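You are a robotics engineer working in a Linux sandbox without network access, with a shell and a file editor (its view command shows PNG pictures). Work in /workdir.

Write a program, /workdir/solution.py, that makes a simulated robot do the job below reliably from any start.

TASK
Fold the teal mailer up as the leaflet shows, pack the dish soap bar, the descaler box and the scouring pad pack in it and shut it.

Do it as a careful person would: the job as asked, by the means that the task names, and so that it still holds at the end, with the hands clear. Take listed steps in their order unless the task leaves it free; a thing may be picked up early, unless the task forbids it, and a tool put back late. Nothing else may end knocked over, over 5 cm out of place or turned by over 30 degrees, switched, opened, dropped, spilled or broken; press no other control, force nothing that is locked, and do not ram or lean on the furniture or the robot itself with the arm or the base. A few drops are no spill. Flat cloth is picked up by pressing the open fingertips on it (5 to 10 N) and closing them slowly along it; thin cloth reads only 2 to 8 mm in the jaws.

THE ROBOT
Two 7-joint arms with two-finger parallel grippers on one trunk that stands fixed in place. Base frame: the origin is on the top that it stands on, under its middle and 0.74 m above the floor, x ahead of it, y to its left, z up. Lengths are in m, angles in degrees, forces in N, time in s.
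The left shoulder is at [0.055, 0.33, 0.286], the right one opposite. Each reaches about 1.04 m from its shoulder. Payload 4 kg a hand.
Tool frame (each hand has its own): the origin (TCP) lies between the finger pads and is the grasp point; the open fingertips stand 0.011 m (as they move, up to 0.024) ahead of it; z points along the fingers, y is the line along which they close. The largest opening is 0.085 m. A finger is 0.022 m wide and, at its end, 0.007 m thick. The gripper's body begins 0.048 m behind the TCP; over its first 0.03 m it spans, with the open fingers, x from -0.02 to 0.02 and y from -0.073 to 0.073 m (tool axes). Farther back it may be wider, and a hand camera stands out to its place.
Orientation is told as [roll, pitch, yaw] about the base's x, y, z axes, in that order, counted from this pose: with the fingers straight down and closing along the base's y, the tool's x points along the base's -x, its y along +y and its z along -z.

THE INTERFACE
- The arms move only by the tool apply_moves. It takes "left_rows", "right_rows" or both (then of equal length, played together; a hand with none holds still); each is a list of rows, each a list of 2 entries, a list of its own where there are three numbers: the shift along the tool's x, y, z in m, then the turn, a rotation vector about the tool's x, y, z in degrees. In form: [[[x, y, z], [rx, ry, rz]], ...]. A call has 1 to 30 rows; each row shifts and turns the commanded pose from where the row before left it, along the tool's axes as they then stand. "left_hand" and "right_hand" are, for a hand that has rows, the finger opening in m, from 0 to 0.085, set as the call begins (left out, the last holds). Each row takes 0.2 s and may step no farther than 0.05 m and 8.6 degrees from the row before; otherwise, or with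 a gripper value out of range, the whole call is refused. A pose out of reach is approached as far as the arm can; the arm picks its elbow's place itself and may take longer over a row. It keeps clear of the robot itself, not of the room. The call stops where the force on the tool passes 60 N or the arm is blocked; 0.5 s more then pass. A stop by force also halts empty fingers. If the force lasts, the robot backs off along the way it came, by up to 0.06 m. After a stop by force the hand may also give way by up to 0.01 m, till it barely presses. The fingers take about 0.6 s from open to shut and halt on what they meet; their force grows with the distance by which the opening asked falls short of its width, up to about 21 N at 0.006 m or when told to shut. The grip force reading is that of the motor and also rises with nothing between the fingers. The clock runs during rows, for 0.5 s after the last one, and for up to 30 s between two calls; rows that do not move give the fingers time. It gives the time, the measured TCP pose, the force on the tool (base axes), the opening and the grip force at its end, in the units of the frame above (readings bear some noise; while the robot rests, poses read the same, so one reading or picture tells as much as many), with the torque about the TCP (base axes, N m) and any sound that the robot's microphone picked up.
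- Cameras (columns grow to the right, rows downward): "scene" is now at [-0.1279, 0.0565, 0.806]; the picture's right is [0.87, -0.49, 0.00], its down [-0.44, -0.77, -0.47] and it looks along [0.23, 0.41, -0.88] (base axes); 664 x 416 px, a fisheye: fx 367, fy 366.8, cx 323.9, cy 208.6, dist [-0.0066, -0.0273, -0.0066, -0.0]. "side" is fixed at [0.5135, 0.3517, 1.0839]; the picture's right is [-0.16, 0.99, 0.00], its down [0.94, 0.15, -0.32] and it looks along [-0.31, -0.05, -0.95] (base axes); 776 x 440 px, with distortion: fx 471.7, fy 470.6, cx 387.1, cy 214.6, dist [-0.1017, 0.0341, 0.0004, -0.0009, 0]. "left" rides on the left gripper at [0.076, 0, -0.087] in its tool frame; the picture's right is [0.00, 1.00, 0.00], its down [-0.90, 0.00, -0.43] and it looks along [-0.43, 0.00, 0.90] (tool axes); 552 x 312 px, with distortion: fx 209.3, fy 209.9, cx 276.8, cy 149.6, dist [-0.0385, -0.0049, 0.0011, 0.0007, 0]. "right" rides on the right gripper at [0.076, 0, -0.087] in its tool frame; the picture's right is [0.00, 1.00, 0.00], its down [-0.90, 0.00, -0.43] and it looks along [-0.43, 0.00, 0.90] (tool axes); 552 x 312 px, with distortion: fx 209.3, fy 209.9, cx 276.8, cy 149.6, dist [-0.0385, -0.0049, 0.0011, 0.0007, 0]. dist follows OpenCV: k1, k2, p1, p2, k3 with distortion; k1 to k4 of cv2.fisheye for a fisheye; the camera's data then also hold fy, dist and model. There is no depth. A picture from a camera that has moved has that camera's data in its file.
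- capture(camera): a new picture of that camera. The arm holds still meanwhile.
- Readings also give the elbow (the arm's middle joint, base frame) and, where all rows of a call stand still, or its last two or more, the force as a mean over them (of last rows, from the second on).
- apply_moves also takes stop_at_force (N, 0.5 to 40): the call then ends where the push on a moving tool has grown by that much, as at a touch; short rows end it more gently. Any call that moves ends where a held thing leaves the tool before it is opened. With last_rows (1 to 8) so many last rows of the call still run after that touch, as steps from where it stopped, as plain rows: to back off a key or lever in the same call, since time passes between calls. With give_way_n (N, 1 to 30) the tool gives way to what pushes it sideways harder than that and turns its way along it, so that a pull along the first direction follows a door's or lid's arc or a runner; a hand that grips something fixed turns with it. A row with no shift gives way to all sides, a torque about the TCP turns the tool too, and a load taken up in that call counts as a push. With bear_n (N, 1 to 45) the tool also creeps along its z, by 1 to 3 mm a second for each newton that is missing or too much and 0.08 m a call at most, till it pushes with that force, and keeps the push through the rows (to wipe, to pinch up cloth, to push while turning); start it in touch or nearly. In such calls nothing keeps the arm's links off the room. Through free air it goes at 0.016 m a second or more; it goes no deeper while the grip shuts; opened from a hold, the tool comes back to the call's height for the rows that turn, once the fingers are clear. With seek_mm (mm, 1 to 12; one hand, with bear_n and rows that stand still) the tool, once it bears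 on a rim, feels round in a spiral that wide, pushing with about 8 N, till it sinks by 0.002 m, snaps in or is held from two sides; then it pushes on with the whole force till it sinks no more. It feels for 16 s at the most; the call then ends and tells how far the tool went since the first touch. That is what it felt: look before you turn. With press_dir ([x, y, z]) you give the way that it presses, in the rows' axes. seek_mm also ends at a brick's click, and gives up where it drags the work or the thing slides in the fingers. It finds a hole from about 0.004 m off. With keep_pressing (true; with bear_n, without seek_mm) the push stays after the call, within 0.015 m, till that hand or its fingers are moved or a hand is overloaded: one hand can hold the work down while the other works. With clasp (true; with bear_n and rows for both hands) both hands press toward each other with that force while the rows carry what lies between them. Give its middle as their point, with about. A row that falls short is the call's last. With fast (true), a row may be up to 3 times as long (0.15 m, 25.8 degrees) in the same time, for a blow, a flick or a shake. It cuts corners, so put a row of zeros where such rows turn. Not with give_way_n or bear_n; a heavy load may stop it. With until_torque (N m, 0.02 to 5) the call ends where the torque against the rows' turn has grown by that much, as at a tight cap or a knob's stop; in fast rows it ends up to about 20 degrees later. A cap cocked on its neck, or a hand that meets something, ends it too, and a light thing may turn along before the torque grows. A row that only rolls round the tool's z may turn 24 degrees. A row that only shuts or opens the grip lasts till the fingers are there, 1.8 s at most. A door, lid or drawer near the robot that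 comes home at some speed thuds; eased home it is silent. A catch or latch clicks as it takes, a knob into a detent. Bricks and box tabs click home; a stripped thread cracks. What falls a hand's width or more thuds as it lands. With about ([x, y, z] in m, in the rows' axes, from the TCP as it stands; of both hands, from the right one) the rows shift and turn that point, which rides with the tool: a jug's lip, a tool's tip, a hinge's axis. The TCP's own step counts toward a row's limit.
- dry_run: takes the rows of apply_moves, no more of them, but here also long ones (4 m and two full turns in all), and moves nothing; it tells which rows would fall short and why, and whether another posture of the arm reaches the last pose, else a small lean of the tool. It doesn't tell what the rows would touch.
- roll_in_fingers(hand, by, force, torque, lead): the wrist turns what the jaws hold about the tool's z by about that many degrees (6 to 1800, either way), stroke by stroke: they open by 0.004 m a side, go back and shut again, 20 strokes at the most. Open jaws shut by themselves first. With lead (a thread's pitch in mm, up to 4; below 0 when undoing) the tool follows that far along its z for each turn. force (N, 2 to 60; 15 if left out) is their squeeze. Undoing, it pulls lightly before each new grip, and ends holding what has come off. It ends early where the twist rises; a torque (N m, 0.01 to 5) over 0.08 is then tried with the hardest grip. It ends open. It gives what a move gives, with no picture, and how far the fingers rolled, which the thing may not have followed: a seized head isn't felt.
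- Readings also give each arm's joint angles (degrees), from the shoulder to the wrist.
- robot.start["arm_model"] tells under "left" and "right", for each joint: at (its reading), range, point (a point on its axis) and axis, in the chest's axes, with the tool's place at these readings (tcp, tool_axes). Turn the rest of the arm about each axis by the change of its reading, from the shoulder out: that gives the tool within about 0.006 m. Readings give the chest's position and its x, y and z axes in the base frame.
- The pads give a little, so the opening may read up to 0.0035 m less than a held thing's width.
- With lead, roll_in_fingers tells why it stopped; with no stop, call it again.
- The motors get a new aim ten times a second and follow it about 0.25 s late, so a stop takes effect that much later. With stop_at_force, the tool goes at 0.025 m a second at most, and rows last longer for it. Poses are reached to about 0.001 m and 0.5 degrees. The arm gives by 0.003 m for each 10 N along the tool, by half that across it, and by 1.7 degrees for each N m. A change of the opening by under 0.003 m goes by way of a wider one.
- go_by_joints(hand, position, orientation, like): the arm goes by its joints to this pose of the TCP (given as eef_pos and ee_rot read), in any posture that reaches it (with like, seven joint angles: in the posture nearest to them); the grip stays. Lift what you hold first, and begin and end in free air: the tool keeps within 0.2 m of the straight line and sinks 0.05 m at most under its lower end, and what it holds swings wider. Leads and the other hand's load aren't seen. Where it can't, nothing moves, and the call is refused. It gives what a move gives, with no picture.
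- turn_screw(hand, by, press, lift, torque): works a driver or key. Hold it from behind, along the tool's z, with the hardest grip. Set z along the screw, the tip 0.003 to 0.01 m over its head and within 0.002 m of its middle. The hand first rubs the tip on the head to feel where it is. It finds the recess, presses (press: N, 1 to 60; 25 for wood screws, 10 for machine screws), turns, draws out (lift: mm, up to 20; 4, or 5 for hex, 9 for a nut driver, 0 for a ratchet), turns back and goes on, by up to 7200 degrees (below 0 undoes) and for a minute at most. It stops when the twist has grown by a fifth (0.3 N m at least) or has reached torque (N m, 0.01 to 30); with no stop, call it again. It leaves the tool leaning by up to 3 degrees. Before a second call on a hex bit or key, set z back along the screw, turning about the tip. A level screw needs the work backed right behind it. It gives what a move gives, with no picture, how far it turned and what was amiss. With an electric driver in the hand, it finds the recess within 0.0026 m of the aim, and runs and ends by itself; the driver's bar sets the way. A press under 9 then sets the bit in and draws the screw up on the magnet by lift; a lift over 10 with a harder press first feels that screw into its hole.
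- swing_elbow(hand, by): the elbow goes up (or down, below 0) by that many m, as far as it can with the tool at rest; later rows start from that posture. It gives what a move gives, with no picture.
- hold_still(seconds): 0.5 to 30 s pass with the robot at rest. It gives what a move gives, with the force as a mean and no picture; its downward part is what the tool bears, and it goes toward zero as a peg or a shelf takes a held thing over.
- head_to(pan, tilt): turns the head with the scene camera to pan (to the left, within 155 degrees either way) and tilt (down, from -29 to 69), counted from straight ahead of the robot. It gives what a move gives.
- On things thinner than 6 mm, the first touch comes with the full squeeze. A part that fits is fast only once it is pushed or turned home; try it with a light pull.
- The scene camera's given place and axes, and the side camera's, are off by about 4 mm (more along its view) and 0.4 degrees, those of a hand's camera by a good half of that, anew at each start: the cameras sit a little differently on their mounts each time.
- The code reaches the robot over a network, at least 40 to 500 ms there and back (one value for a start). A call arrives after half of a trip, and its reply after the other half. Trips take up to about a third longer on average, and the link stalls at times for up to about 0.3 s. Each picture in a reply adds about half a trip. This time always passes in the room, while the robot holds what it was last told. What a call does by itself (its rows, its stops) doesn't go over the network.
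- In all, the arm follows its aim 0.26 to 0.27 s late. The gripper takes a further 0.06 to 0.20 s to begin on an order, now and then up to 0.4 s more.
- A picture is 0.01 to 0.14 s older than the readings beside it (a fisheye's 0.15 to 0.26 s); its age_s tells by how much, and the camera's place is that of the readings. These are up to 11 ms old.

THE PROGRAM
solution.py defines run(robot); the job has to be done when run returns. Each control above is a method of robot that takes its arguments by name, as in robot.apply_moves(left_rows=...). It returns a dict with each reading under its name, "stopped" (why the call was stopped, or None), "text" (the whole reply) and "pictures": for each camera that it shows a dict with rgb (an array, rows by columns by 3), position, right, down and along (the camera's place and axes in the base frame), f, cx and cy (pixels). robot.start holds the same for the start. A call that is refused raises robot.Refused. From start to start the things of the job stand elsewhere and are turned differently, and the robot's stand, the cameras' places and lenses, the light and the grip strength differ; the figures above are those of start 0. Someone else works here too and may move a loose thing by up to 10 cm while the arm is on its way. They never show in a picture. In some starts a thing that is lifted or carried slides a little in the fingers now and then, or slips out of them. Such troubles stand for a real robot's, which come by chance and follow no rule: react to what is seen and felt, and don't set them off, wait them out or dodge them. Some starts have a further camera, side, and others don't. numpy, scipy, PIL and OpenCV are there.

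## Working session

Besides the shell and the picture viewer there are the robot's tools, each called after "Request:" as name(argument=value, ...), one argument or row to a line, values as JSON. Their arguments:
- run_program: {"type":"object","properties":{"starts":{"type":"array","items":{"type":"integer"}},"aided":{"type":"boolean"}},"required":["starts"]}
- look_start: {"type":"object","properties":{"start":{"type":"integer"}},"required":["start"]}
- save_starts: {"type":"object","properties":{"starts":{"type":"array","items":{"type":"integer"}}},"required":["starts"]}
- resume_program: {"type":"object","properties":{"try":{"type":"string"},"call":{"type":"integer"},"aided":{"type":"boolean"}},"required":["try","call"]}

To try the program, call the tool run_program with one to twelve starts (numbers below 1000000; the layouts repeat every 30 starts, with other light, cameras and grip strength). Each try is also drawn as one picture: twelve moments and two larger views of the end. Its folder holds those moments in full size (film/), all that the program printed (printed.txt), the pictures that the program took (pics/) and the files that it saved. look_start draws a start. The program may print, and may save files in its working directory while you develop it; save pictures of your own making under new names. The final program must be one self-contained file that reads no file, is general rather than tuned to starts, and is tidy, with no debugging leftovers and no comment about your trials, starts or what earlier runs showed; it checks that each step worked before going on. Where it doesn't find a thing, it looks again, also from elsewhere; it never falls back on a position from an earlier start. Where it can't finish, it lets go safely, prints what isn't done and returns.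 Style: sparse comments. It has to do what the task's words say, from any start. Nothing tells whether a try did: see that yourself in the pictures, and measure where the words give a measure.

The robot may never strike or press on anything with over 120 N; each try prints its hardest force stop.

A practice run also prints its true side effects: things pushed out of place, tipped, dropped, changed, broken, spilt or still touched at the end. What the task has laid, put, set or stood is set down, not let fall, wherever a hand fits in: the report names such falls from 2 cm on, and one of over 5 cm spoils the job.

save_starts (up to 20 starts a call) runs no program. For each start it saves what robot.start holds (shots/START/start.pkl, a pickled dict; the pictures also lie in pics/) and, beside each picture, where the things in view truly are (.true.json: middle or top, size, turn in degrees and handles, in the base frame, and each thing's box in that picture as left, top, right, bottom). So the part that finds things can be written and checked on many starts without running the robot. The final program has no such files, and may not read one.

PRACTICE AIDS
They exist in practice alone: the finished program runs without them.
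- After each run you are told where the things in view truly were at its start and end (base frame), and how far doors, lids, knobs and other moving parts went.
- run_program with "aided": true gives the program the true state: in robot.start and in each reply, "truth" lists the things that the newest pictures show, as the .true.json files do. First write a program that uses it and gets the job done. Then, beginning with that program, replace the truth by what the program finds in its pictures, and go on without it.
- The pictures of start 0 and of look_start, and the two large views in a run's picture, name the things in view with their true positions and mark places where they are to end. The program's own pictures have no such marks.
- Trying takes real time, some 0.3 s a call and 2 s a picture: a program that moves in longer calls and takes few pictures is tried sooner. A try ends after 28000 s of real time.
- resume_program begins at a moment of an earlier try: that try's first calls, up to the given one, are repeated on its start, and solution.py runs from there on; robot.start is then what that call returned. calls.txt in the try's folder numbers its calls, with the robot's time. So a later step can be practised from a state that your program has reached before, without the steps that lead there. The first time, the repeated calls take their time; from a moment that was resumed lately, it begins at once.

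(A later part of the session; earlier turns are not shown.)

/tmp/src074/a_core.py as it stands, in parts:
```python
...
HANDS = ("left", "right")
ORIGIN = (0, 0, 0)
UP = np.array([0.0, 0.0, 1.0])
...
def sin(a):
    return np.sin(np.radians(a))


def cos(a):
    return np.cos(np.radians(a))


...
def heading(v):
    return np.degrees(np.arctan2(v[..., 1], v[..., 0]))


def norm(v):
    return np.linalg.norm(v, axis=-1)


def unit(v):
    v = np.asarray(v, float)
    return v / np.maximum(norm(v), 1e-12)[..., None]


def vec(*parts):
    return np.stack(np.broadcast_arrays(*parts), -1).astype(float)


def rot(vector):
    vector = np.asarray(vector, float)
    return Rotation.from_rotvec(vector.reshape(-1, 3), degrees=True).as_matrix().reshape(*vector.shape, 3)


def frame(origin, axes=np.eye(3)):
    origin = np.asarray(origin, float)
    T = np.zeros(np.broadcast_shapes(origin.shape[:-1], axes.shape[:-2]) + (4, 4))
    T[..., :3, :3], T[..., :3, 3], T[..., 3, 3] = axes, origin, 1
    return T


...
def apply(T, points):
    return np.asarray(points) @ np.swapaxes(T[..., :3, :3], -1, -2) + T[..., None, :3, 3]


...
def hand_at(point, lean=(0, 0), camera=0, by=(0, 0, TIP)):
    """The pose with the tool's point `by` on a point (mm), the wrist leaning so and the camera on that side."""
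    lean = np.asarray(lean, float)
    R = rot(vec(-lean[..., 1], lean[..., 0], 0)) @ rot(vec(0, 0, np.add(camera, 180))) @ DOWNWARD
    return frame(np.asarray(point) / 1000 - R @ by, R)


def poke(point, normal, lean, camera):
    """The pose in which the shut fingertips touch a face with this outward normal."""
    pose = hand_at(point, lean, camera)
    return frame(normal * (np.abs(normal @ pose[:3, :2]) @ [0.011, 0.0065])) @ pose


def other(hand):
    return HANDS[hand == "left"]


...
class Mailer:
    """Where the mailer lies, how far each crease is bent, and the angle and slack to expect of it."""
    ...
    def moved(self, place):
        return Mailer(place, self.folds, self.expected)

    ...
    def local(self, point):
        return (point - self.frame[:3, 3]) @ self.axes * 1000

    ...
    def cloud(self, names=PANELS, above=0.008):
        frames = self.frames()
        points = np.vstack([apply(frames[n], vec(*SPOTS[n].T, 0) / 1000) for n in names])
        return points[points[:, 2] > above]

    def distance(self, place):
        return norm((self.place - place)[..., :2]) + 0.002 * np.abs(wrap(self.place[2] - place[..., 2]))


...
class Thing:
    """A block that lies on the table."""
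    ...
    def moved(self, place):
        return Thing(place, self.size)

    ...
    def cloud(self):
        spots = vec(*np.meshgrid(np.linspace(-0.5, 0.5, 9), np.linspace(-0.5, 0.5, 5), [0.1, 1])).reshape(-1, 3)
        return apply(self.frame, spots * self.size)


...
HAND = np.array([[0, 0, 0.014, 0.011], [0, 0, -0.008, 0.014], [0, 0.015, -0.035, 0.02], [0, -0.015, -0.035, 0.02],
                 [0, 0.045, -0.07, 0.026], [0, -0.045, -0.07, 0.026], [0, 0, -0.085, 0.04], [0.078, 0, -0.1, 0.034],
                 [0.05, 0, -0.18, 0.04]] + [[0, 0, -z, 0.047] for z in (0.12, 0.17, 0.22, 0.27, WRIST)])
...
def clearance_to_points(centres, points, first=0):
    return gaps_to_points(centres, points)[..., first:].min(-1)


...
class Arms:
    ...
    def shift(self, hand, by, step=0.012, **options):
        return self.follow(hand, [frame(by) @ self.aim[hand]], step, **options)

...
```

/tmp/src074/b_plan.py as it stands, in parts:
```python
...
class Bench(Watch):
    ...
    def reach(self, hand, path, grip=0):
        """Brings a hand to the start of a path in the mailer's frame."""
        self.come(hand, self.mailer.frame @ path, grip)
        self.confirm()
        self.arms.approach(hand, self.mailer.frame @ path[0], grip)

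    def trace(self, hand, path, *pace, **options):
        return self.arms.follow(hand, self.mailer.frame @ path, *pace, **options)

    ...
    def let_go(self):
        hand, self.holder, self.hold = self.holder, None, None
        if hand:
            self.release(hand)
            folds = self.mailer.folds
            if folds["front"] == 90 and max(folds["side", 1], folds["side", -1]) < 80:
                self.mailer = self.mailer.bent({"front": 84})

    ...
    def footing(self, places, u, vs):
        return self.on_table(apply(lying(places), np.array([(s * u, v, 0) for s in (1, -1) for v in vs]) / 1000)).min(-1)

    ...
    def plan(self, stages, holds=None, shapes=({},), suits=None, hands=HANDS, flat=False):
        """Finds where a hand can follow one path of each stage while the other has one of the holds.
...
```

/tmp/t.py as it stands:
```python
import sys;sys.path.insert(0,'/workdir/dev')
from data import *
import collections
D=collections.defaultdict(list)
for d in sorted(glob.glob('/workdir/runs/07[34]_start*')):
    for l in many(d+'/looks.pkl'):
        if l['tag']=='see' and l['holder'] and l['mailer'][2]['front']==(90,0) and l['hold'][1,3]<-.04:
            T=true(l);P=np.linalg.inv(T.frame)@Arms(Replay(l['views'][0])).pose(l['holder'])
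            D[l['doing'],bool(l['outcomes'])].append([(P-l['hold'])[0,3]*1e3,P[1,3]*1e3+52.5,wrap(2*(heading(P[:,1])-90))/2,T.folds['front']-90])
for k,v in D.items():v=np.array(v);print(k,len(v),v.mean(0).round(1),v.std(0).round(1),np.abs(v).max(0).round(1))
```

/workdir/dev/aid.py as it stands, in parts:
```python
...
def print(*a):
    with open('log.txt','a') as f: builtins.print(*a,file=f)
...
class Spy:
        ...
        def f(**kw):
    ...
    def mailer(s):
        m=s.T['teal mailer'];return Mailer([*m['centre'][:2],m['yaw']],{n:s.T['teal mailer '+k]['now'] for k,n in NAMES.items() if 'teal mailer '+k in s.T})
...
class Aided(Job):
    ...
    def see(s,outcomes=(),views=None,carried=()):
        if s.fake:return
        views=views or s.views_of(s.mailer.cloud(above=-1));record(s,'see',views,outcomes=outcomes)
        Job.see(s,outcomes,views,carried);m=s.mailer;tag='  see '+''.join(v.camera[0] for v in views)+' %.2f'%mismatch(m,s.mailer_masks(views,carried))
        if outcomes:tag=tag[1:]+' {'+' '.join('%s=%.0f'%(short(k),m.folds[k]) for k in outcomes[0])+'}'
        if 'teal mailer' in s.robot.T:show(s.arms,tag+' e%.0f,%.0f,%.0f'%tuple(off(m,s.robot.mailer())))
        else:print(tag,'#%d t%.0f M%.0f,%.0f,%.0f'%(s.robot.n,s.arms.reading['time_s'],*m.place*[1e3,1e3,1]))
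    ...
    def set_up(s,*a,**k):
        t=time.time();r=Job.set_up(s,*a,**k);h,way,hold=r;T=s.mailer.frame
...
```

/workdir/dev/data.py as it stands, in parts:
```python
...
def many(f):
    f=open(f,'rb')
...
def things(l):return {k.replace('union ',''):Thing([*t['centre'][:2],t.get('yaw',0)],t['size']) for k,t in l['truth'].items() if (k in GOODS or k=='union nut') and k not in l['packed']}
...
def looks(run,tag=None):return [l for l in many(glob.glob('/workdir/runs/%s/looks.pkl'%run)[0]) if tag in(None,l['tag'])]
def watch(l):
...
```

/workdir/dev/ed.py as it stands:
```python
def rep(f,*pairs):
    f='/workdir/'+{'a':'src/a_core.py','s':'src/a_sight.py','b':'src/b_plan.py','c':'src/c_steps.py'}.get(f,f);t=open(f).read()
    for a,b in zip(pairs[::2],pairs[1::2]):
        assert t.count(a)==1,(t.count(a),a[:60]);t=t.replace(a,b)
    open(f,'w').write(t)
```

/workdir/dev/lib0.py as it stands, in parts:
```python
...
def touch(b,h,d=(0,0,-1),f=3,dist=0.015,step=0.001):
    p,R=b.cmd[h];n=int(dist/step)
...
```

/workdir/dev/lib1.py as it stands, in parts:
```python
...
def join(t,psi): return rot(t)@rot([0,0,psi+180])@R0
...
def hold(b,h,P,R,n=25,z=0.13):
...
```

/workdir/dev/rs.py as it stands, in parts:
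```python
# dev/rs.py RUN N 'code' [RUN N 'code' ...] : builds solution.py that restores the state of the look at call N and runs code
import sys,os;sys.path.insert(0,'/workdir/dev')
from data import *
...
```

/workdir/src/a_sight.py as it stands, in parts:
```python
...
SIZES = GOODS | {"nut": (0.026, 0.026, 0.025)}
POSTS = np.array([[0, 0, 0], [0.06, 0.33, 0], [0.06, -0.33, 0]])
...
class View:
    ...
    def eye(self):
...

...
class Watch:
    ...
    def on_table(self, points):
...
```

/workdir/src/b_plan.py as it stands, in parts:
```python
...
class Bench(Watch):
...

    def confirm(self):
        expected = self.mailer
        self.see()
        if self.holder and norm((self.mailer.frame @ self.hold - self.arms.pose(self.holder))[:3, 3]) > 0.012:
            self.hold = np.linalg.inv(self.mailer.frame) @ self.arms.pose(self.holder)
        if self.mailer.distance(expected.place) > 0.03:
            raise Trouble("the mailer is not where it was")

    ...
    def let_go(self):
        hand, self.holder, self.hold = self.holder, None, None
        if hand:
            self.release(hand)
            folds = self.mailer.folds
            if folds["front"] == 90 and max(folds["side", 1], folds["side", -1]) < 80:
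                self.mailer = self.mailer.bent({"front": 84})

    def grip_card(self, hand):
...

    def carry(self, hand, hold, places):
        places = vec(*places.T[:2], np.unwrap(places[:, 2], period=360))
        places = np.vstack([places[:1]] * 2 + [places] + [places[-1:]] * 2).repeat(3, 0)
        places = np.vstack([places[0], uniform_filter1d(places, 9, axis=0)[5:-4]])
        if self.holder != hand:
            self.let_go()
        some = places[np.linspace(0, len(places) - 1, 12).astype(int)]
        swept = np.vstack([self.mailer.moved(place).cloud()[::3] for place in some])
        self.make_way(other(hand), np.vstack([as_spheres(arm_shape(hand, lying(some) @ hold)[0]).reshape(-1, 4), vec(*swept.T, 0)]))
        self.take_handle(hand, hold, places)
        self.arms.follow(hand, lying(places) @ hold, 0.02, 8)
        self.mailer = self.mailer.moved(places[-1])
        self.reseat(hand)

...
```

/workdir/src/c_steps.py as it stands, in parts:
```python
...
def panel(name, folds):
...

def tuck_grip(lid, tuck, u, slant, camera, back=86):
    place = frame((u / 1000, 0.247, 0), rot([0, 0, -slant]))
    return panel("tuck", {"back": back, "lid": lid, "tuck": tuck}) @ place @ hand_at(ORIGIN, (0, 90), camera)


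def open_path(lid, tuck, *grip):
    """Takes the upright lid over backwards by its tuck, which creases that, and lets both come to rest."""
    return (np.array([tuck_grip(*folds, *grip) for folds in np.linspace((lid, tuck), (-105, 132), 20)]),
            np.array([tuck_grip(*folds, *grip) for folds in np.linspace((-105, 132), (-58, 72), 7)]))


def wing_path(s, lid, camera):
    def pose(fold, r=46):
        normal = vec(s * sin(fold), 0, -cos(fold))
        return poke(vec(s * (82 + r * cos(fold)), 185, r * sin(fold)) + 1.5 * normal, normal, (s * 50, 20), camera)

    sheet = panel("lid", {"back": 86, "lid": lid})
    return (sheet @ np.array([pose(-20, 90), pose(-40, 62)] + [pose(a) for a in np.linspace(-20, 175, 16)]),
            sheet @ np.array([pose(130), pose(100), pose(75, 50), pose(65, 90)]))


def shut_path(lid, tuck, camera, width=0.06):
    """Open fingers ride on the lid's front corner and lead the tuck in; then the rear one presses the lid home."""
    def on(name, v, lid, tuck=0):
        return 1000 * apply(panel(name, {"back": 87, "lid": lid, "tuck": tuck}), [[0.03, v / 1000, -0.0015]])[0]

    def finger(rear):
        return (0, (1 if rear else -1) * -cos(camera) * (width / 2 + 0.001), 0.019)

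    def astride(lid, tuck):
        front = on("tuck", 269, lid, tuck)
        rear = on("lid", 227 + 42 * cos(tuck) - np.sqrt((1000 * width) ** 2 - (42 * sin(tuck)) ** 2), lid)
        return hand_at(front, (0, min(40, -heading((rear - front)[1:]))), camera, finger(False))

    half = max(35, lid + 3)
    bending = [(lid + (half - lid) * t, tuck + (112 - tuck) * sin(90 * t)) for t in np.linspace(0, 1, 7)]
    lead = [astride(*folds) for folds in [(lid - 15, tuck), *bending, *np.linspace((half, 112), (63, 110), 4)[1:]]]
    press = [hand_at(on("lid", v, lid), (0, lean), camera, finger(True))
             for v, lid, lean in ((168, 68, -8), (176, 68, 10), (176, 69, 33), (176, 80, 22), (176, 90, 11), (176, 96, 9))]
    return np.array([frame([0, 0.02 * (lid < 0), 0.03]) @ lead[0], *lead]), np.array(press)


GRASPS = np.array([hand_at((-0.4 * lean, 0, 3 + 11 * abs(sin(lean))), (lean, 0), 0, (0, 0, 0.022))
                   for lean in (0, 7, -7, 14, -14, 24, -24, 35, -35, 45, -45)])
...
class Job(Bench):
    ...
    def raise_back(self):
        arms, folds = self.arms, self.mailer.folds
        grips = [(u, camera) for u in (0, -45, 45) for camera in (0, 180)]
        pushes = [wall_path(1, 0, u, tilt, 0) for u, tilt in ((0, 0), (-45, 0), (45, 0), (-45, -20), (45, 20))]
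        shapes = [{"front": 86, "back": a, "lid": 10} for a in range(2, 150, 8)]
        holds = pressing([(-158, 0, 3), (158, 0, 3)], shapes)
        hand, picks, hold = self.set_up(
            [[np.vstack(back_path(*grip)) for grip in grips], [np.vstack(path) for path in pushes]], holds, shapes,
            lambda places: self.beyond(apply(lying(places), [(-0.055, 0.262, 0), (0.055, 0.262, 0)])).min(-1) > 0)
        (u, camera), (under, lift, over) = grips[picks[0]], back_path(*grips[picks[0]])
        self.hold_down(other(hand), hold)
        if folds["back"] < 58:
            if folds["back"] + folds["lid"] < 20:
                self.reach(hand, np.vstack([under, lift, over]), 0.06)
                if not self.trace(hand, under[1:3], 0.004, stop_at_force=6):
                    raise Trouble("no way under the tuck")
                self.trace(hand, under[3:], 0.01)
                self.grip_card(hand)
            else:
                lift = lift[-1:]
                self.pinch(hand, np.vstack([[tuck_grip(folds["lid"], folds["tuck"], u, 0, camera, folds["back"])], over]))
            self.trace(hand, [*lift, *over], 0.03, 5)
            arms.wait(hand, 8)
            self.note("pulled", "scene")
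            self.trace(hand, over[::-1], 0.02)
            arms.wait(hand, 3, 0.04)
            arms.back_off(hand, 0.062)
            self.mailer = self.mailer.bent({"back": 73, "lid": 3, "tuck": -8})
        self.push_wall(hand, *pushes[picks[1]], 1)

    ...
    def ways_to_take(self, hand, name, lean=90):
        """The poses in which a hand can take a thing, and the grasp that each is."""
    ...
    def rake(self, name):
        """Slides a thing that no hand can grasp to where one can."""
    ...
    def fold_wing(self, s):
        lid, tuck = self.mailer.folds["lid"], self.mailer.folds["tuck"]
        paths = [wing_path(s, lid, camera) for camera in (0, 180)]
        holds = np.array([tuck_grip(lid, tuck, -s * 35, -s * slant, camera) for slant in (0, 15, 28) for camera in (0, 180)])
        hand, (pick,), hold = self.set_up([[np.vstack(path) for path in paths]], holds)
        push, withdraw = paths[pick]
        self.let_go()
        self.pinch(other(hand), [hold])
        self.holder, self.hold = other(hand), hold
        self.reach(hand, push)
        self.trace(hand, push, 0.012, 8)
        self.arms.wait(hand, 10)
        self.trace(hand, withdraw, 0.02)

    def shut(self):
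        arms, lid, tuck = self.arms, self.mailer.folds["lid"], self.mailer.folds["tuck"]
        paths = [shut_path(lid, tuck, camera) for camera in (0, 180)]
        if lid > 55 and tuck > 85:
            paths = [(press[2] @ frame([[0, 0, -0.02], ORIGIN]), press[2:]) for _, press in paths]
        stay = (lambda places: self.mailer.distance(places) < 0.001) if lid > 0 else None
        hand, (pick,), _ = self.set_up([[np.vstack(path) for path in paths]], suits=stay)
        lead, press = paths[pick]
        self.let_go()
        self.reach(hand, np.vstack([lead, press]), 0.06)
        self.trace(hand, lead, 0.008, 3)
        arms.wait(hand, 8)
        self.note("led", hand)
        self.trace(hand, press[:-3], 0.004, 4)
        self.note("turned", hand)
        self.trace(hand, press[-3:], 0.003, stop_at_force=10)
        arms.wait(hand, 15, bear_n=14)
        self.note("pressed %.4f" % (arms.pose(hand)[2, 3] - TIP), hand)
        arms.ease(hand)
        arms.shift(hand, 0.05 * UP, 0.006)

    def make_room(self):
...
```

```bash
cd /workdir; sed -i "s/l\['mailer'\]\[2\]\['front'\]==/l['mailer'][2].get('front')==/" /tmp/t.py; OMP_NUM_THREADS=1 python3 /tmp/t.py; sed -n '/^class Mailer/,/^# ------/p' src/a_core.py
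```

```text
('folding the ears in', False) 92 [-0.3 -0.  -0.  -0.1] [1.2 0.4 0.2 0.2] [3.1 1.2 0.5 0.6]
('folding the ears in', True) 47 [-0.4 -0.1 -0.  -0.1] [1.2 0.4 0.2 0.2] [2.5 0.8 0.5 0.6]
('rolling a side', False) 52 [-0.1 -0.  -0.  -0.1] [1.5 0.4 0.3 0.3] [3.8 1.1 0.5 0.8]
('rolling a side', True) 52 [-0.2  0.  -0.1 -0.2] [1.5 0.4 0.3 0.3] [4.4 0.8 0.5 1.1]
('locking a side', False) 58 [-0.2  0.1  0.   0.2] [1.8 0.4 0.2 0.2] [3.4 0.9 0.5 0.6]
('locking a side', True) 29 [-0.3  0.1  0.   0.2] [1.8 0.3 0.3 0.2] [3.1 0.6 0.6 0.7]
('creasing the tuck', False) 22 [-0.3  0.1 -0.   0.1] [1.8 0.4 0.2 0.2] [3.1 0.8 0.5 0.5]
('creasing the tuck', True) 22 [-0.3  0.1 -0.   0.2] [1.9 0.3 0.2 0.2] [3.7 0.6 0.5 0.5]
class Mailer:
    """Where the mailer lies, how far each crease is bent, and the angle and slack to expect of it."""

    def __init__(self, place, folds=None, expected=None):
        self.place = np.array(place, float)
        self.folds, self.expected = dict.fromkeys(PANELS, 0.0) | (folds or {}), expected or {}
        self.frame = lying(self.place)
        self.axes = self.frame[:3, :3]

    def bent(self, folds, slack=2):
        return Mailer(self.place, self.folds | folds, self.expected | {name: (folds[name], slack) for name in folds})

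    def moved(self, place):
        return Mailer(place, self.folds, self.expected)

    def at(self, u, v, z):
        return self.frame[:3, 3] + self.axes @ [u, v, z] / 1000

    def local(self, point):
        return (point - self.frame[:3, 3]) @ self.axes * 1000

    def frames(self):
        frames = {None: self.frame @ frame(0.0015 * UP)}
        bends = frame(HINGES / 1000, rot(AXES * [[self.folds[name]] for name in PANELS])) @ frame(-HINGES / 1000)
        for name, bend in zip(PANELS, bends):
            frames[name] = frames[PANELS[name][0]] @ bend
        return frames

    def faces(self, eye):
        frames = np.array([*self.frames().values()][1:])
        facing = np.sign(((eye - frames[:, :3, 3]) * frames[:, :3, 2]).sum(-1))
        return apply(frames, RIMS + 0.0015 * facing[:, None, None] * UP)

    def cloud(self, names=PANELS, above=0.008):
        frames = self.frames()
        points = np.vstack([apply(frames[n], vec(*SPOTS[n].T, 0) / 1000) for n in names])
        return points[points[:, 2] > above]

    def distance(self, place):
        return norm((self.place - place)[..., :2]) + 0.002 * np.abs(wrap(self.place[2] - place[..., 2]))


GOODS = {"dish soap bar": (0.085, 0.046, 0.017), "descaler box": (0.095, 0.045, 0.016), "scouring pad pack": (0.09, 0.048, 0.016)}
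SQUARE = [(-0.5, -0.5), (0.5, -0.5), (0.5, 0.5), (-0.5, 0.5)]
BLOCK = np.array([rim([(*a, 1) for a in SQUARE])]
                 + [rim([(*a, 0), (*b, 0), (*b, 1), (*a, 1)]) for a, b in zip(SQUARE, np.roll(SQUARE, 1, 0))])


class Thing:
    """A block that lies on the table."""

    def __init__(self, place, size):
        self.place, self.size, self.frame = np.array(place, float), np.array(size, float), lying(place)

    def moved(self, place):
        return Thing(place, self.size)

    def faces(self, eye):
        return apply(self.frame, BLOCK * self.size)

    def cloud(self):
        spots = vec(*np.meshgrid(np.linspace(-0.5, 0.5, 9), np.linspace(-0.5, 0.5, 5), [0.1, 1])).reshape(-1, 3)
        return apply(self.frame, spots * self.size)


# ---------------------------------------------------------------- the arms, as chains of spheres
```

```bash
cd /workdir; export OMP_NUM_THREADS=1 OPENBLAS_NUM_THREADS=1; cat > /tmp/e.py <<'E'
import sys;sys.path.insert(0,'/workdir/dev')
from ed import rep
rep('b','''    def confirm(self):
        expected = self.mailer
        self.see()
        if self.holder and norm((self.mailer.frame @ self.hold - self.arms.pose(self.holder))[:3, 3]) > 0.012:
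            self.hold = np.linalg.inv(self.mailer.frame) @ self.arms.pose(self.holder)
''','''    def see(self, *terms, **more):
        """A hand at the front wall tells better than the pictures where that is."""
        super().see(*terms, **more)
        if self.holder and self.hold[1, 3] < -0.04:
            pose = self.arms.pose(self.holder) @ np.linalg.inv(self.hold)
            felt = self.mailer.moved((*pose[:2, 3], heading(pose[:, 0])))
            felt = felt.shifted(felt.local(self.mailer.at(0, 0, 0))[0], 0)
            if felt.distance(self.mailer.place) < 0.02:
                self.mailer = felt
            if norm((self.mailer.frame - pose)[:3, 3]) > 0.012:
                self.hold = np.linalg.inv(self.mailer.frame) @ self.arms.pose(self.holder)

    def confirm(self):
        expected = self.mailer
        self.see()
''','''    def carry(self, hand, hold, places):
''','''    def brace(self, hand, hold):
        """Sets a fingertip against the front wall, and pushes a little to be sure of the touch."""
        self.reach(hand, frame([[0, -0.02, 0], ORIGIN]) @ hold)
        self.mailer = self.mailer.shifted(0, 5)
        self.trace(hand, [hold] * 2, 0.003)
        self.holder, self.hold = hand, hold

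    def carry(self, hand, hold, places):
''')
rep('a','''    def at(self, u, v, z):
''','''    def shifted(self, u, v):
        return self.moved((*self.at(u, v, 0)[:2], self.place[2]))

    def at(self, u, v, z):
''')
rep('c','def wing_path(s, lid, camera):','def wing_path(s, folds, camera):','''panel("lid", {"back": 86, "lid": lid})''','''panel("lid", folds)''',
'''        lid, tuck = self.mailer.folds["lid"], self.mailer.folds["tuck"]
        paths = [wing_path(s, lid, camera) for camera in (0, 180)]
        holds = np.array([tuck_grip(lid, tuck, -s * 35, -s * slant, camera) for slant in (0, 15, 28) for camera in (0, 180)])
''','''        folds = self.mailer.folds
        paths = [wing_path(s, folds, camera) for camera in (0, 180)]
        holds = np.array([tuck_grip(folds, -s * 35, -s * slant, camera) for slant in (0, 15, 28) for camera in (0, 180)])
''','''def tuck_grip(lid, tuck, u, slant, camera, back=86):
    place = frame((u / 1000, 0.247, 0), rot([0, 0, -slant]))
    return panel("tuck", {"back": back, "lid": lid, "tuck": tuck}) @ place @ hand_at(ORIGIN, (0, 90), camera)
''','''def tuck_grip(folds, u, slant, camera):
    return panel("tuck", folds) @ frame((u / 1000, 0.247, 0), rot([0, 0, -slant])) @ hand_at(ORIGIN, (0, 90), camera)
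''','''    return (np.array([tuck_grip(*folds, *grip) for folds in np.linspace((lid, tuck), (-105, 132), 20)]),
            np.array([tuck_grip(*folds, *grip) for folds in np.linspace((-105, 132), (-58, 72), 7)]))
''','''    return [np.array([tuck_grip({"back": 86, "lid": lid, "tuck": tuck}, *grip) for lid, tuck in angles])
            for angles in (np.linspace((lid, tuck), (-105, 132), 20), np.linspace((-105, 132), (-58, 72), 7))]
''','tuck_grip(folds["lid"], folds["tuck"], u, 0, camera, folds["back"])','tuck_grip(folds, u, 0, camera)',
'((168, 68, -8), (176, 68, 10), (176, 69, 33), (176, 80, 22), (176, 90, 11), (176, 96, 9))','((170, 68, -8), (179, 68, 8), (179, 69, 33), (179, 80, 22), (179, 90, 11), (179, 96, 9))',
'''GRASPS = np''','''def braces():
    """Ways to keep the mailer from sliding forward under the closing lid."""
    poses = np.array([poke((12, -54, 30), vec(0, -1, 0), (lean * cos(way), lean * sin(way)), way + turn)
                      for lean in (46, 58) for way in range(-150, -29, 20) for turn in (90, 180, 270)])
    return poses[clearance_to_points(apply(poses, HAND[:, :3]), Mailer(ORIGIN, {"front": 90}).cloud(), 2) > 0.003]


GRASPS = np''',
'''        stay = (lambda places: self.mailer.distance(places) < 0.001) if lid > 0 else None
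        hand, (pick,), _ = self.set_up([[np.vstack(path) for path in paths]], suits=stay)
        lead, press = paths[pick]
        self.let_go()
''','''        stages = [[np.vstack(path) for path in paths]]
        stay = (lambda places: (self.mailer.distance(places) < 0.001) & (self.footing(places, 45, [-5]) > 0)) if lid > 0 else None
        try:
            hand, (pick,), hold = self.set_up(stages, braces(), suits=stay)
            self.let_go()
            self.brace(other(hand), hold)
        except NoRoom:
            hand, (pick,), _ = self.set_up(stages, suits=stay)
            self.let_go()
        lead, press = paths[pick]
''')
rep('dev/aid.py','Job.see(s,outcomes,views,carried)','Job.see(s,outcomes,views,carried)')
E
python3 /tmp/e.py; cat > dev/ps.py <<'E'
import sys,time;sys.path.insert(0,'/workdir/dev')
from data import *
B=braces();print(len(B))
for d in sorted(glob.glob('/workdir/runs/07[134]_start*'))[int(sys.argv[1])::2]:
    L=[l for l in many(d+'/looks.pkl') if l['doing'].startswith('packing the sc')]
    if not L:continue
    l=L[-1];W,V=watch(l);W.things.pop('scouring pad pack',None);f=W.mailer.folds
    S=[[np.vstack(shut_path(f['lid'],f['tuck'],c)) for c in(0,180)]];o=[]
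    for H in(None,B):
        t=time.time();p=W.plan(S,H)
        o.append('%4.0f %s legs %s %.0fs'%(p.cost,p.hand,p.legs and [(len(x[2]),*np.round(x[2][-1]*[100,100,1]).astype(int)) for x in p.legs],time.time()-t)+('' if p.hold is None else ' %.0f %.2f cam %s'%(heading(-p.hold[:,2]),p.hold[2,2],np.round(p.hold[:3,0],1))))
    print(d[-3:],np.round(W.mailer.place*[100,100,1]),' | '.join(o),flush=True)
E
(timeout 560 python3 dev/ps.py 0 > /tmp/p0 2>&1 & timeout 560 python3 dev/ps.py 1 > /tmp/p1 2>&1; wait); cat /tmp/p0 /tmp/p1
```

```text
36
100 [ 31.  -9. 484.]   42 right legs [(8, 29, -9, 556)] 1s |   51 right legs [(8, 29, -9, 556)] 1s -150 -0.53 cam [ 0.5 -0.9 -0. ]
104 [ 28.  -5. 989.]   37 right legs [(3, 26, -5, 1337)] 1s |   49 right legs [(5, 28, -5, 1301)] 3s -150 -0.53 cam [ 0.5 -0.9 -0. ]
t96 [  32.  -36. -293.]   42 right legs [(8, 30, -28, 31)] 1s |   67 left legs [(24, 22, -11, -41)] 4s -150 -0.53 cam [ 0.5 -0.9 -0. ]
102 [ 36. -31. 283.]   41 right legs [(6, 33, -31, 331)] 1s |   54 right legs [(11, 33, -19, 595)] 4s -150 -0.53 cam [ 0.5 -0.9 -0. ]
106 [ 27.  -4. 633.]   37 left legs [(3, 27, -4, 657)] 1s |   50 left legs [(7, 19, -7, 657)] 4s -110 -0.53 cam [ 0.9 -0.3 -0. ]
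108 [ 31. -28. 285.]   38 left legs [(4, 31, -25, 309)] 2s |   53 right legs [(9, 31, -18, 597)] 4s -150 -0.53 cam [ 0.5 -0.9 -0. ]
118 [ 36. -32.  91.]   43 right legs [(9, 31, -29, 391)] 1s |   59 right legs [(15, 31, -47, 163)] 2s -110 -0.53 cam [ 0.9 -0.3 -0. ]
t97 [ 33. -35.  76.]   39 right legs [(5, 33, -35, 388)] 1s |   53 right legs [(10, 33, -40, 160)] 3s -110 -0.53 cam [ 0.9 -0.3 -0. ]
121 [ 34. -33.  84.]   41 right legs [(5, 34, -33, 396)] 1s |   52 left legs [(9, 34, -21, 408)] 3s -150 -0.53 cam [ 0.5 -0.9 -0. ]
124 [ 22. -10. 613.]   10 right legs [] 1s |   47 left legs [(4, 22, -10, 649)] 2s -110 -0.53 cam [ 0.9 -0.3 -0. ]
133 [ 35. -37.  63.]   38 right legs [(4, 35, -37, 387)] 2s |   52 left legs [(9, 35, -20, 411)] 3s -150 -0.53 cam [ 0.5 -0.9 -0. ]
140 [ 32. -22.  82.]   41 right legs [(7, 30, -22, 382)] 1s |   60 right legs [(17, 27, -14, 214)] 3s -150 -0.53 cam [ 0.5 -0.9 -0. ]
36
105 [ 33. -36.  79.]   42 right legs [(8, 31, -31, 391)] 1s |   67 right legs [(23, 28, -14, 211)] 3s -150 -0.53 cam [ 0.5 -0.9 -0. ]
107 [ 32. -21. -79.]   38 left legs [(4, 32, -21, -43)] 1s |   49 right legs [(6, 32, -18, 233)] 4s -150 -0.53 cam [ 0.5 -0.9 -0. ]
113 [ 31. -33.  70.]   41 right legs [(7, 29, -30, 382)] 1s |   66 right legs [(21, 29, -13, 202)] 4s -150 -0.53 cam [ 0.5 -0.9 -0. ]
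117 [ 37. -31.  88.]   41 right legs [(7, 34, -31, 388)] 2s |   52 right legs [(9, 34, -31, 172)] 2s -130 -0.53 cam [ 0.8 -0.6 -0. ]
t92 [ 34. -29. 299.]   39 right legs [(5, 32, -29, 335)] 1s |   53 left legs [(10, 32, -22, 359)] 4s -110 -0.53 cam [ 0.9 -0.3 -0. ]
t98 [ 25.  -6. 264.]    1 right legs [] 1s |   49 left legs [(6, 22, -6, 312)] 3s -130 -0.53 cam [ 0.8 -0.6 -0. ]
120 [ 21.  -4. 268.]    0 right legs [] 1s |   50 right legs [(7, 24, -4, 568)] 4s -150 -0.53 cam [ 0.5 -0.9 -0. ]
123 [41. -9. 92.]   41 right legs [(7, 39, -9, 392)] 1s |   52 right legs [(9, 39, -9, 176)] 2s -150 -0.53 cam [ 0.5 -0.9 -0. ]
125 [ 34. -29. 298.]   39 right legs [(5, 32, -29, 334)] 1s |   53 left legs [(10, 32, -22, 358)] 5s -110 -0.53 cam [ 0.9 -0.3 -0. ]
131 [ 36. -29.  98.]   41 right legs [(7, 34, -29, 398)] 1s |   51 left legs [(8, 36, -21, 410)] 2s -150 -0.53 cam [ 0.5 -0.9 -0. ]
139 [ 35. -33.  80.]   43 right legs [(8, 30, -33, 380)] 2s |   57 left legs [(14, 28, -23, 368)] 2s -110 -0.53 cam [ 0.9 -0.3 -0. ]
141 [ 32. -30. 287.]   39 left legs [(5, 32, -25, 311)] 2s |   53 right legs [(10, 32, -22, 575)] 5s -150 -0.53 cam [ 0.5 -0.9 -0. ]
```

```bash
cd /workdir; export OMP_NUM_THREADS=1; cat > /tmp/e.py <<'E'
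import sys;sys.path.insert(0,'/workdir/dev')
from ed import rep
rep('c','''        arms.shift(hand, 0.05 * UP, 0.006)
''','''        arms.shift(hand, 0.08 * UP, 0.008)
''')
E
python3 /tmp/e.py
python3 dev/rs.py 074_start131 1015 'J.packed=list(GOODS);J.things.pop("scouring pad pack",None)
J.take_stock=lambda:0;J.blank_is_free=lambda:1;J.skip="shutting";J.work()
print([np.round(J.robot.mailer().local(np.array(J.robot.T[n]["centre"])),1) for n in GOODS])'
```

```text
(no output)
```

Request:
resume_program(
  try="074_start131",
  call=1015,
  aided=true,
)

```text
start 131: the program ran to its end; ended at 2035 s after 68 calls; force stops 0; side effects: sink parcel front is still touched; picture: runs/078_start131/film.png
truly, at the start (base frame, m): teal mailer middle [0.269, -0.382, 0.002], turned 48.0 degrees; dish soap bar middle [0.038, 0.229, 0.009], turned 174.0 degrees; teal mailer inside top [0.266, -0.379, 0.003], turned 48.0 degrees; descaler box middle [0.281, 0.327, 0.008], turned 180.0 degrees; scouring pad pack middle [0.217, 0.173, 0.008], turned 14.0 degrees; union nut middle [0.36, 0.07, 0.013], turned 92.0 degrees; teal mailer right front ear middle [0.41, -0.357, 0.002], turned to -0.0 degrees (shut 90.0, open 0.0); teal mailer front wall middle [0.335, -0.442, 0.002], turned to -0.0 degrees (shut 90.0, open 0.0); teal mailer right outer wall middle [0.356, -0.286, 0.002], turned to -0.0 degrees (shut 90.0, open 0.0); teal mailer right wall top middle [0.383, -0.256, 0.002], turned to 0.0 degrees (shut 90.0, open 0.0); teal mailer right inner wall middle [0.41, -0.227, 0.002], turned to 0.0 degrees (shut 90.0, open 0.0); teal mailer left front ear middle [0.258, -0.525, 0.002], turned to -0.0 degrees (shut 90.0, open 0.0); teal mailer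 right lid wing middle [0.212, -0.183, 0.002], turned to 0.0 degrees (shut 90.0, open 0.0); teal mailer right back ear middle [0.28, -0.239, 0.002], turned to 0.0 degrees (shut 90.0, open 0.0); teal mailer back wall middle [0.203, -0.322, 0.002], turned to -0.0 degrees (shut 90.0, open 0.0); teal mailer left outer wall middle [0.182, -0.478, 0.002], turned to -0.0 degrees (shut 90.0, open 0.0)
truly, at the end (base frame, m): teal mailer middle [0.361, -0.208, 0.002], turned 49.0 degrees; dish soap bar middle [0.36, -0.203, 0.012], turned -41.0 degrees; descaler box middle [0.356, -0.209, 0.028], turned 139.0 degrees; scouring pad pack middle [0.354, -0.207, 0.044], turned -42.0 degrees; teal mailer front wall middle [0.4, -0.243, 0.038], turned to 90.1 degrees (shut 90.0, open 0.0); teal mailer tuck flap middle [0.398, -0.241, 0.037], turned to 87.3 degrees (shut 90.0, open 0.0); teal mailer lid middle [0.36, -0.207, 0.072], turned to 92.3 degrees (shut 90.0, open 0.0); teal mailer left lid wing middle [0.304, -0.267, 0.045], turned to 90.7 degrees (shut 90.0, open 0.0); teal mailer left inner wall middle [0.303, -0.273, 0.039], turned to 92.7 degrees (shut 90.0, open 0.0); teal mailer right lid wing middle [0.411, -0.146, 0.045], turned to 94.2 degrees (shut 90.0, open 0.0); teal mailer left outer wall middle [0.299, -0.278, 0.038], turned to 89.6 degrees (shut 90.0, open 0.0); teal mailer left wall top middle [0.301, -0.276, 0.075], turned to 86.7 degrees (shut 90.0, open 0.0); teal mailer right inner wall middle [0.418, -0.143, 0.039], turned to 93.3 degrees (shut 90.0, open 0.0); teal mailer right outer wall middle [0.422, -0.138, 0.038], turned to 89.6 degrees (shut 90.0, open 0.0); teal mailer right wall top middle [0.42, -0.14, 0.075], turned to 86.2 degrees (shut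 90.0, open 0.0); teal mailer back wall middle [0.321, -0.173, 0.038], turned to 90.3 degrees (shut 90.0, open 0.0)
truly, parts that move: teal mailer right front ear turns from 90 (shut) to 0 (open) degrees: -0 at the start, -0 to -0 on the way, -0 at the end; teal mailer front wall turns from 90 (shut) to 0 (open) degrees: -0 at the start, -0 to 90.4 on the way, 90.1 at the end; teal mailer right outer wall turns from 90 (shut) to 0 (open) degrees: -0 at the start, -0 to 89.6 on the way, 89.6 at the end; teal mailer right wall top turns from 90 (shut) to 0 (open) degrees: 0 at the start, 0 to 86.3 on the way, 86.2 at the end; teal mailer right inner wall turns from 90 (shut) to 0 (open) degrees: 0 at the start, 0 to 93.3 on the way, 93.3 at the end; teal mailer left front ear turns from 90 (shut) to 0 (open) degrees: -0 at the start, -0 to 89.5 on the way, 89.5 at the end; teal mailer right lid wing turns from 90 (shut) to 0 (open) degrees: 0 at the start, 0 to 94.4 on the way, 94.2 at the end; teal mailer right back ear turns from 90 (shut) to 0 (open) degrees: 0 at the start, 0 to 0 on the way, 0 at the end
```

```bash
cd /workdir; cat runs/078*/log.txt
```

```text
0
0
== shutting the lid
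carry left 8 [  0.363  -0.212 409.589]
  see slr 0.02 e-1,0,0 #1028 t1925 L0.2,0.3,0.3 R-0.3,0.1,-0.1 M364,-284,99 fr=90 ba=86 li=-57 tu=73 fe+=90 be+=89 w+=94 s+=90 t+=86 i+=93 fe-=90 be-=89 w-=91 s-=90 t-=87 i-=93
set_up l 363 -212 50 [1] 0.028 (array([ -6., -75.,  43.]), array([-0.73, -0.42]), -60) 50.8 s
  see slr 0.04 e-0,1,-1 #1050 t1969 L-0.2,0.1,-0.1 R0.1,-0.4,-0.2 M365,-211,50 
  see slr 0.08 e3,1,-1 #1061 t1988 L-0.3,-0.1,0.1 R-0.1,-0.7,-0.2 M361,-208,50 
led #1066 t2006 L-0.1,-0.9,2.7 R0.1,0.0,-0.1 M360,-207,49 li=62 tu=107
turned #1068 t2010 L0.6,1.3,0.1 R-0.1,0.0,0.7 M361,-208,49 ba=90 li=64
pressed 0.0724 #1071 t2018 L1.7,4.3,12.1 R-0.0,-1.0,-0.2 M361,-208,49 li=92 tu=87
 see slr 0.04 {ba=89 li=89 tu=90} e3,1,0 #1083 t2033 L0.1,-0.0,-0.1 R0.0,-0.4,-0.1 M361,-208,49 
[array([ 3.1,  4. , 12. ]), array([-4. ,  3.1, 28. ]), array([-3.8,  5.9, 44. ])]
END
```

```bash
cd /workdir; export OMP_NUM_THREADS=1 OPENBLAS_NUM_THREADS=1; cat > /tmp/e.py <<'E'
import sys;sys.path.insert(0,'/workdir/dev')
from ed import rep
rep('c','''        arms.shift(hand, 0.08 * UP, 0.008)
''','''        arms.shift(hand, 0.08 * UP, 0.008)
        self.let_go()
''')
E
python3 /tmp/e.py
cat > dev/rk.py <<'E'
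import sys,time,collections;sys.path.insert(0,'/workdir/dev')
from data import *
l=[l for l in looks('074_start114') if l['n']==611][0];n='descaler box'
W,V=watch(l);W.__class__=Job;W.things={k:t for k,t in W.things.items() if k=='nut'};W.wanted=n
A=W.arms;got={}
W.come=W.find_again=A.approach=lambda*a,**k:np.eye(4)
A.follow=lambda h,p,*a,**k:got.update(p=p,h=h)
rng=np.random.default_rng(int(sys.argv[1]));R=collections.defaultdict(list);t0=time.time()
while time.time()-t0<float(sys.argv[2]):
    k=rng.integers(2);r=rng.uniform(.055,.16);a=rng.uniform(-180,180);t=Thing(POSTS[k]+[r*cos(a),r*sin(a),rng.uniform(0,180)],SIZES[n])
    if W.on_table(t.cloud()).min()<.01:continue
    gap=norm((t.cloud()-POSTS[k])[:,:2]).min();W.things[n]=t;res='F'
    for i in range(4):
        if any(len(W.ways_to_take(h,n)[0]) for h in HANDS):res=str(i);break
        p=W.things[n].place
        try:W.rake(n)
        except NoRoom:res='N';break
        w=(got['p'][-1]-got['p'][0])[:3,3];W.things[n]=t.moved(p+w-.01*unit(w))
    R[k,min(int(gap*50),4)*2].append(res)
    if res in'FN' and gap>.03:print(k,np.round(t.place*[1e3,1e3,1]),round(gap*1e3),res)
for k in sorted(R):print(k,dict(sorted(collections.Counter(R[k]).items())))
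E
python3 dev/rk.py 0 120 | tail -50; cat > /tmp/t.py <<'E'
import sys;sys.path.insert(0,'/workdir/dev')
from data import *
for d in sorted(glob.glob('/workdir/runs/0[67][13466]_start*/looks.pkl')):
    prev={}
    for l in many(d):
        if 'doing' not in l:break
        for k,t in things(l).items():
            if k in prev and l['truth'][k if k!='nut' else 'union nut']['centre'][2]<.014 and norm((t.place-prev[k])[:2])>.012 and (l['tag']=='thing' or not l['doing'].endswith(k)):print(d[14:26],l['doing'][:14],l['tag'],k[:2],np.round(prev[k]*[1e3,1e3,1]),np.round(t.place*[1e3,1e3,1]))
            prev[k]=t.place
E
python3 /tmp/t.py
```

```text
1 [-22. 437.  24.] 109 N
1 [ 36. 423.  84.] 44 N
1 [ 49. 410. 136.] 32 N
0 [ -31. -113.  110.] 66 N
1 [ 95. 383. 129.] 38 N
0 [ 29.  70. 137.] 48 N
1 [ 99. 289.  60.] 32 N
1 [ -6. 401.  79.] 57 N
1 [  3. 367.  73.] 44 N
0 [-11.  73.   3.] 51 N
1 [  1. 419.   1.] 68 N
1 [-24. 400.  66.] 83 N
1 [-33. 275.  81.] 64 N
0 [ 55. -48.  52.] 51 N
1 [ 33. 406. 151.] 34 N
0 [-38.  88.  50.] 63 N
1 [ 10. 291. 154.] 35 N
0 [-8. 63. 22.] 39 N
1 [-30. 303. 174.] 41 N
1 [-27. 442.  19.] 112 N
1 [ 39. 413.  49.] 48 N
0 [-52. -45.  94.] 33 N
0 [-32. 109.  79.] 61 N
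1 [  3. 413.  48.] 75 N
0 [-8. 66.  4.] 44 N
1 [  5. 388.  63.] 53 N
0 [-59.  72.  84.] 47 N
0 [-41.  81.  82.] 40 N
1 [ 32. 391.  62.] 31 N
0 [ 70.  18. 110.] 50 N
0 [ 42.  48. 151.] 40 N
0 [32. 89. 57.] 44 N
1 [-30. 322. 168.] 39 N
0 [-34. -87. 126.] 55 N
1 [ 48. 384.   1.] 32 N
1 [ -9. 364.  59.] 54 N
1 [-33. 260. 179.] 66 N
1 [-10. 393.  60.] 70 N
0 [-10. -60.  15.] 32 N
1 [108. 281.  43.] 46 N
(0, 0) {'0': 3, 'N': 4}
(0, 2) {'0': 2, '1': 2, 'N': 13}
(0, 4) {'0': 15, '1': 3, 'N': 11}
(0, 6) {'0': 11, '1': 9, 'N': 3}
(0, 8) {'0': 29, '1': 4}
(1, 0) {'1': 1, 'N': 12}
(1, 2) {'0': 10, 'N': 20}
(1, 4) {'0': 11, '1': 4, 'N': 19}
(1, 6) {'0': 29, '1': 19, 'N': 7}
(1, 8) {'0': 39, '1': 12, 'N': 5}
061_start49/ packing the di see sc [142. 171. 172.] [110. 220. 164.]
061_start49/ packing the di see sc [110. 220. 164.] [ 180.  100. -180.]
066_start38/ raising the ba see de [286. 103.  42.] [451. 250.   0.]
066_start46/ raising the fr see di [97. 98. -8.] [390. 160.  60.]
066_start59/ packing the di see de [275. 366.  33.] [300. 461. -59.]
066_start59/ packing the di see sc [ 40. 232.  11.] [210. 287.  27.]
073_start102 folding the ea see sc [268.  35. 113.] [290. -49. 113.]
073_start106 clearing the b see di [97. 98. -8.] [386. 165. 120.]
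073_start98/ raising the ba see de [286. 103.  42.] [449. 251. -90.]
074_start139 packing the di see sc [142. 171. 172.] [ 301.  -19. -150.]
074_start140 packing the di see nu [310. 320.  92.] [332. 275.  94.]
```

```bash
cd /workdir; for d in runs/07[134]_start*; do sed -n '/^== /,$p' $d/log.txt | grep 'not where\|has gone\|^found\|^lost\|met someth\|did not get' | sed 's/packing the [a-z ]*: //' | cut -c1-60 | head -4 | tr '\n' ';' | sed "s/^/${d:14} /;s/$/\n/"; done; sed -n '/== packing the dish/,/== packing the des/p' runs/074_start140/log.txt | cut -c1-150
```

```text
100 the fingers did not get hold of the dish soap bar;found dis 480 193 46 e4;
104 found sco 275 352 60 e3;
92 locking a side: the fingers did not get hold of the card;locking a side: the mailer is not where it was;folding the ears in: the mailer is not where it was;folding the ears in: the fingers did not get hold of the car;
102 found sco 292 -46 115 e3;
105 found des 304 199 62 e2;
117 found des 196 204 166 e2;
97 found dis 286 297 135 e2;
114 found dis 374 -50 100 e551;
120 lost descaler box;found des 236 681 153 e3;the fingers did not get hold of the descaler box;found des 147 671 153 e3;
121 the fingers did not get hold of the dish soap bar;found dis 166 174 96 e1;found des 195 254 13 e4;
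124 lost dish soap bar;found dis 384 325 51 e2;
131 found dis 105 226 -4 e4;the dish soap bar is not where it was;
139 found dis 121 191 103 e5;the fingers met something above the scouring pad pack;found sco 313 32 33 e1;
140 the fingers did not get hold of the dish soap bar;found dis 304 446 63 e2;the dish soap bar is not where it was;found dis 307 344 42 e3;
141 found sco 107 -109 95 e3;
== packing the dish soap bar
set_up l 325 -195 103 [0] 0.082 None 1.1 s
packing the dish soap bar: the fingers did not get hold of the dish soap bar
  see slr 0.04 e-0,-0,1 #688 t1151 L-0.5,-0.3,-0.0 R-0.3,-0.0,-0.1 M323,-195,103 
set_up l 324 -195 104 [0] 0.083 None 1.3 s
found dis 304 446 63 e2
packing the dish soap bar: the dish soap bar is not where it was
  see slr 0.04 e-1,-0,0 #704 t1172 L0.2,0.0,-0.2 R0.0,-0.0,-0.1 M323,-195,103 
set_up l 323 -196 103 [0] 0.082 None 1.5 s
   >> stopped in row 17 (left hand): the held thing left the tool; the commanded pose is now the measured one
packing the dish soap bar: stopped in row 17 (left hand): the held thing left the tool; the commanded pose is now the measured one
  see slr 0.04 e-0,-0,0 #722 t1198 L0.1,-0.4,-0.1 R-0.3,-0.1,-0.2 M323,-195,103 
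found dis 307 344 42 e3
found nut 336 279 86 e6
carry left 4 [  0.324  -0.217 441.665]
  see slr 0.03 e0,-1,1 #733 t1219 L-0.2,0.2,-0.2 R-0.1,-0.0,0.1 M323,-195,103 
set_up l 324 -217 82 [0] 0.082 None 37.9 s
held -0.5 [-0.2  0.3  7.8]
  see slr 0.03 e0,1,1 #760 t1264 L0.2,0.3,0.1 R-0.5,0.1,0.2 M323,-217,81 
  see slr 0.13 e-0,1,1 #773 t1281 L-0.1,-0.1,-0.0 R-0.0,0.1,-0.0 M323,-217,81 
== packing the descaler box
```

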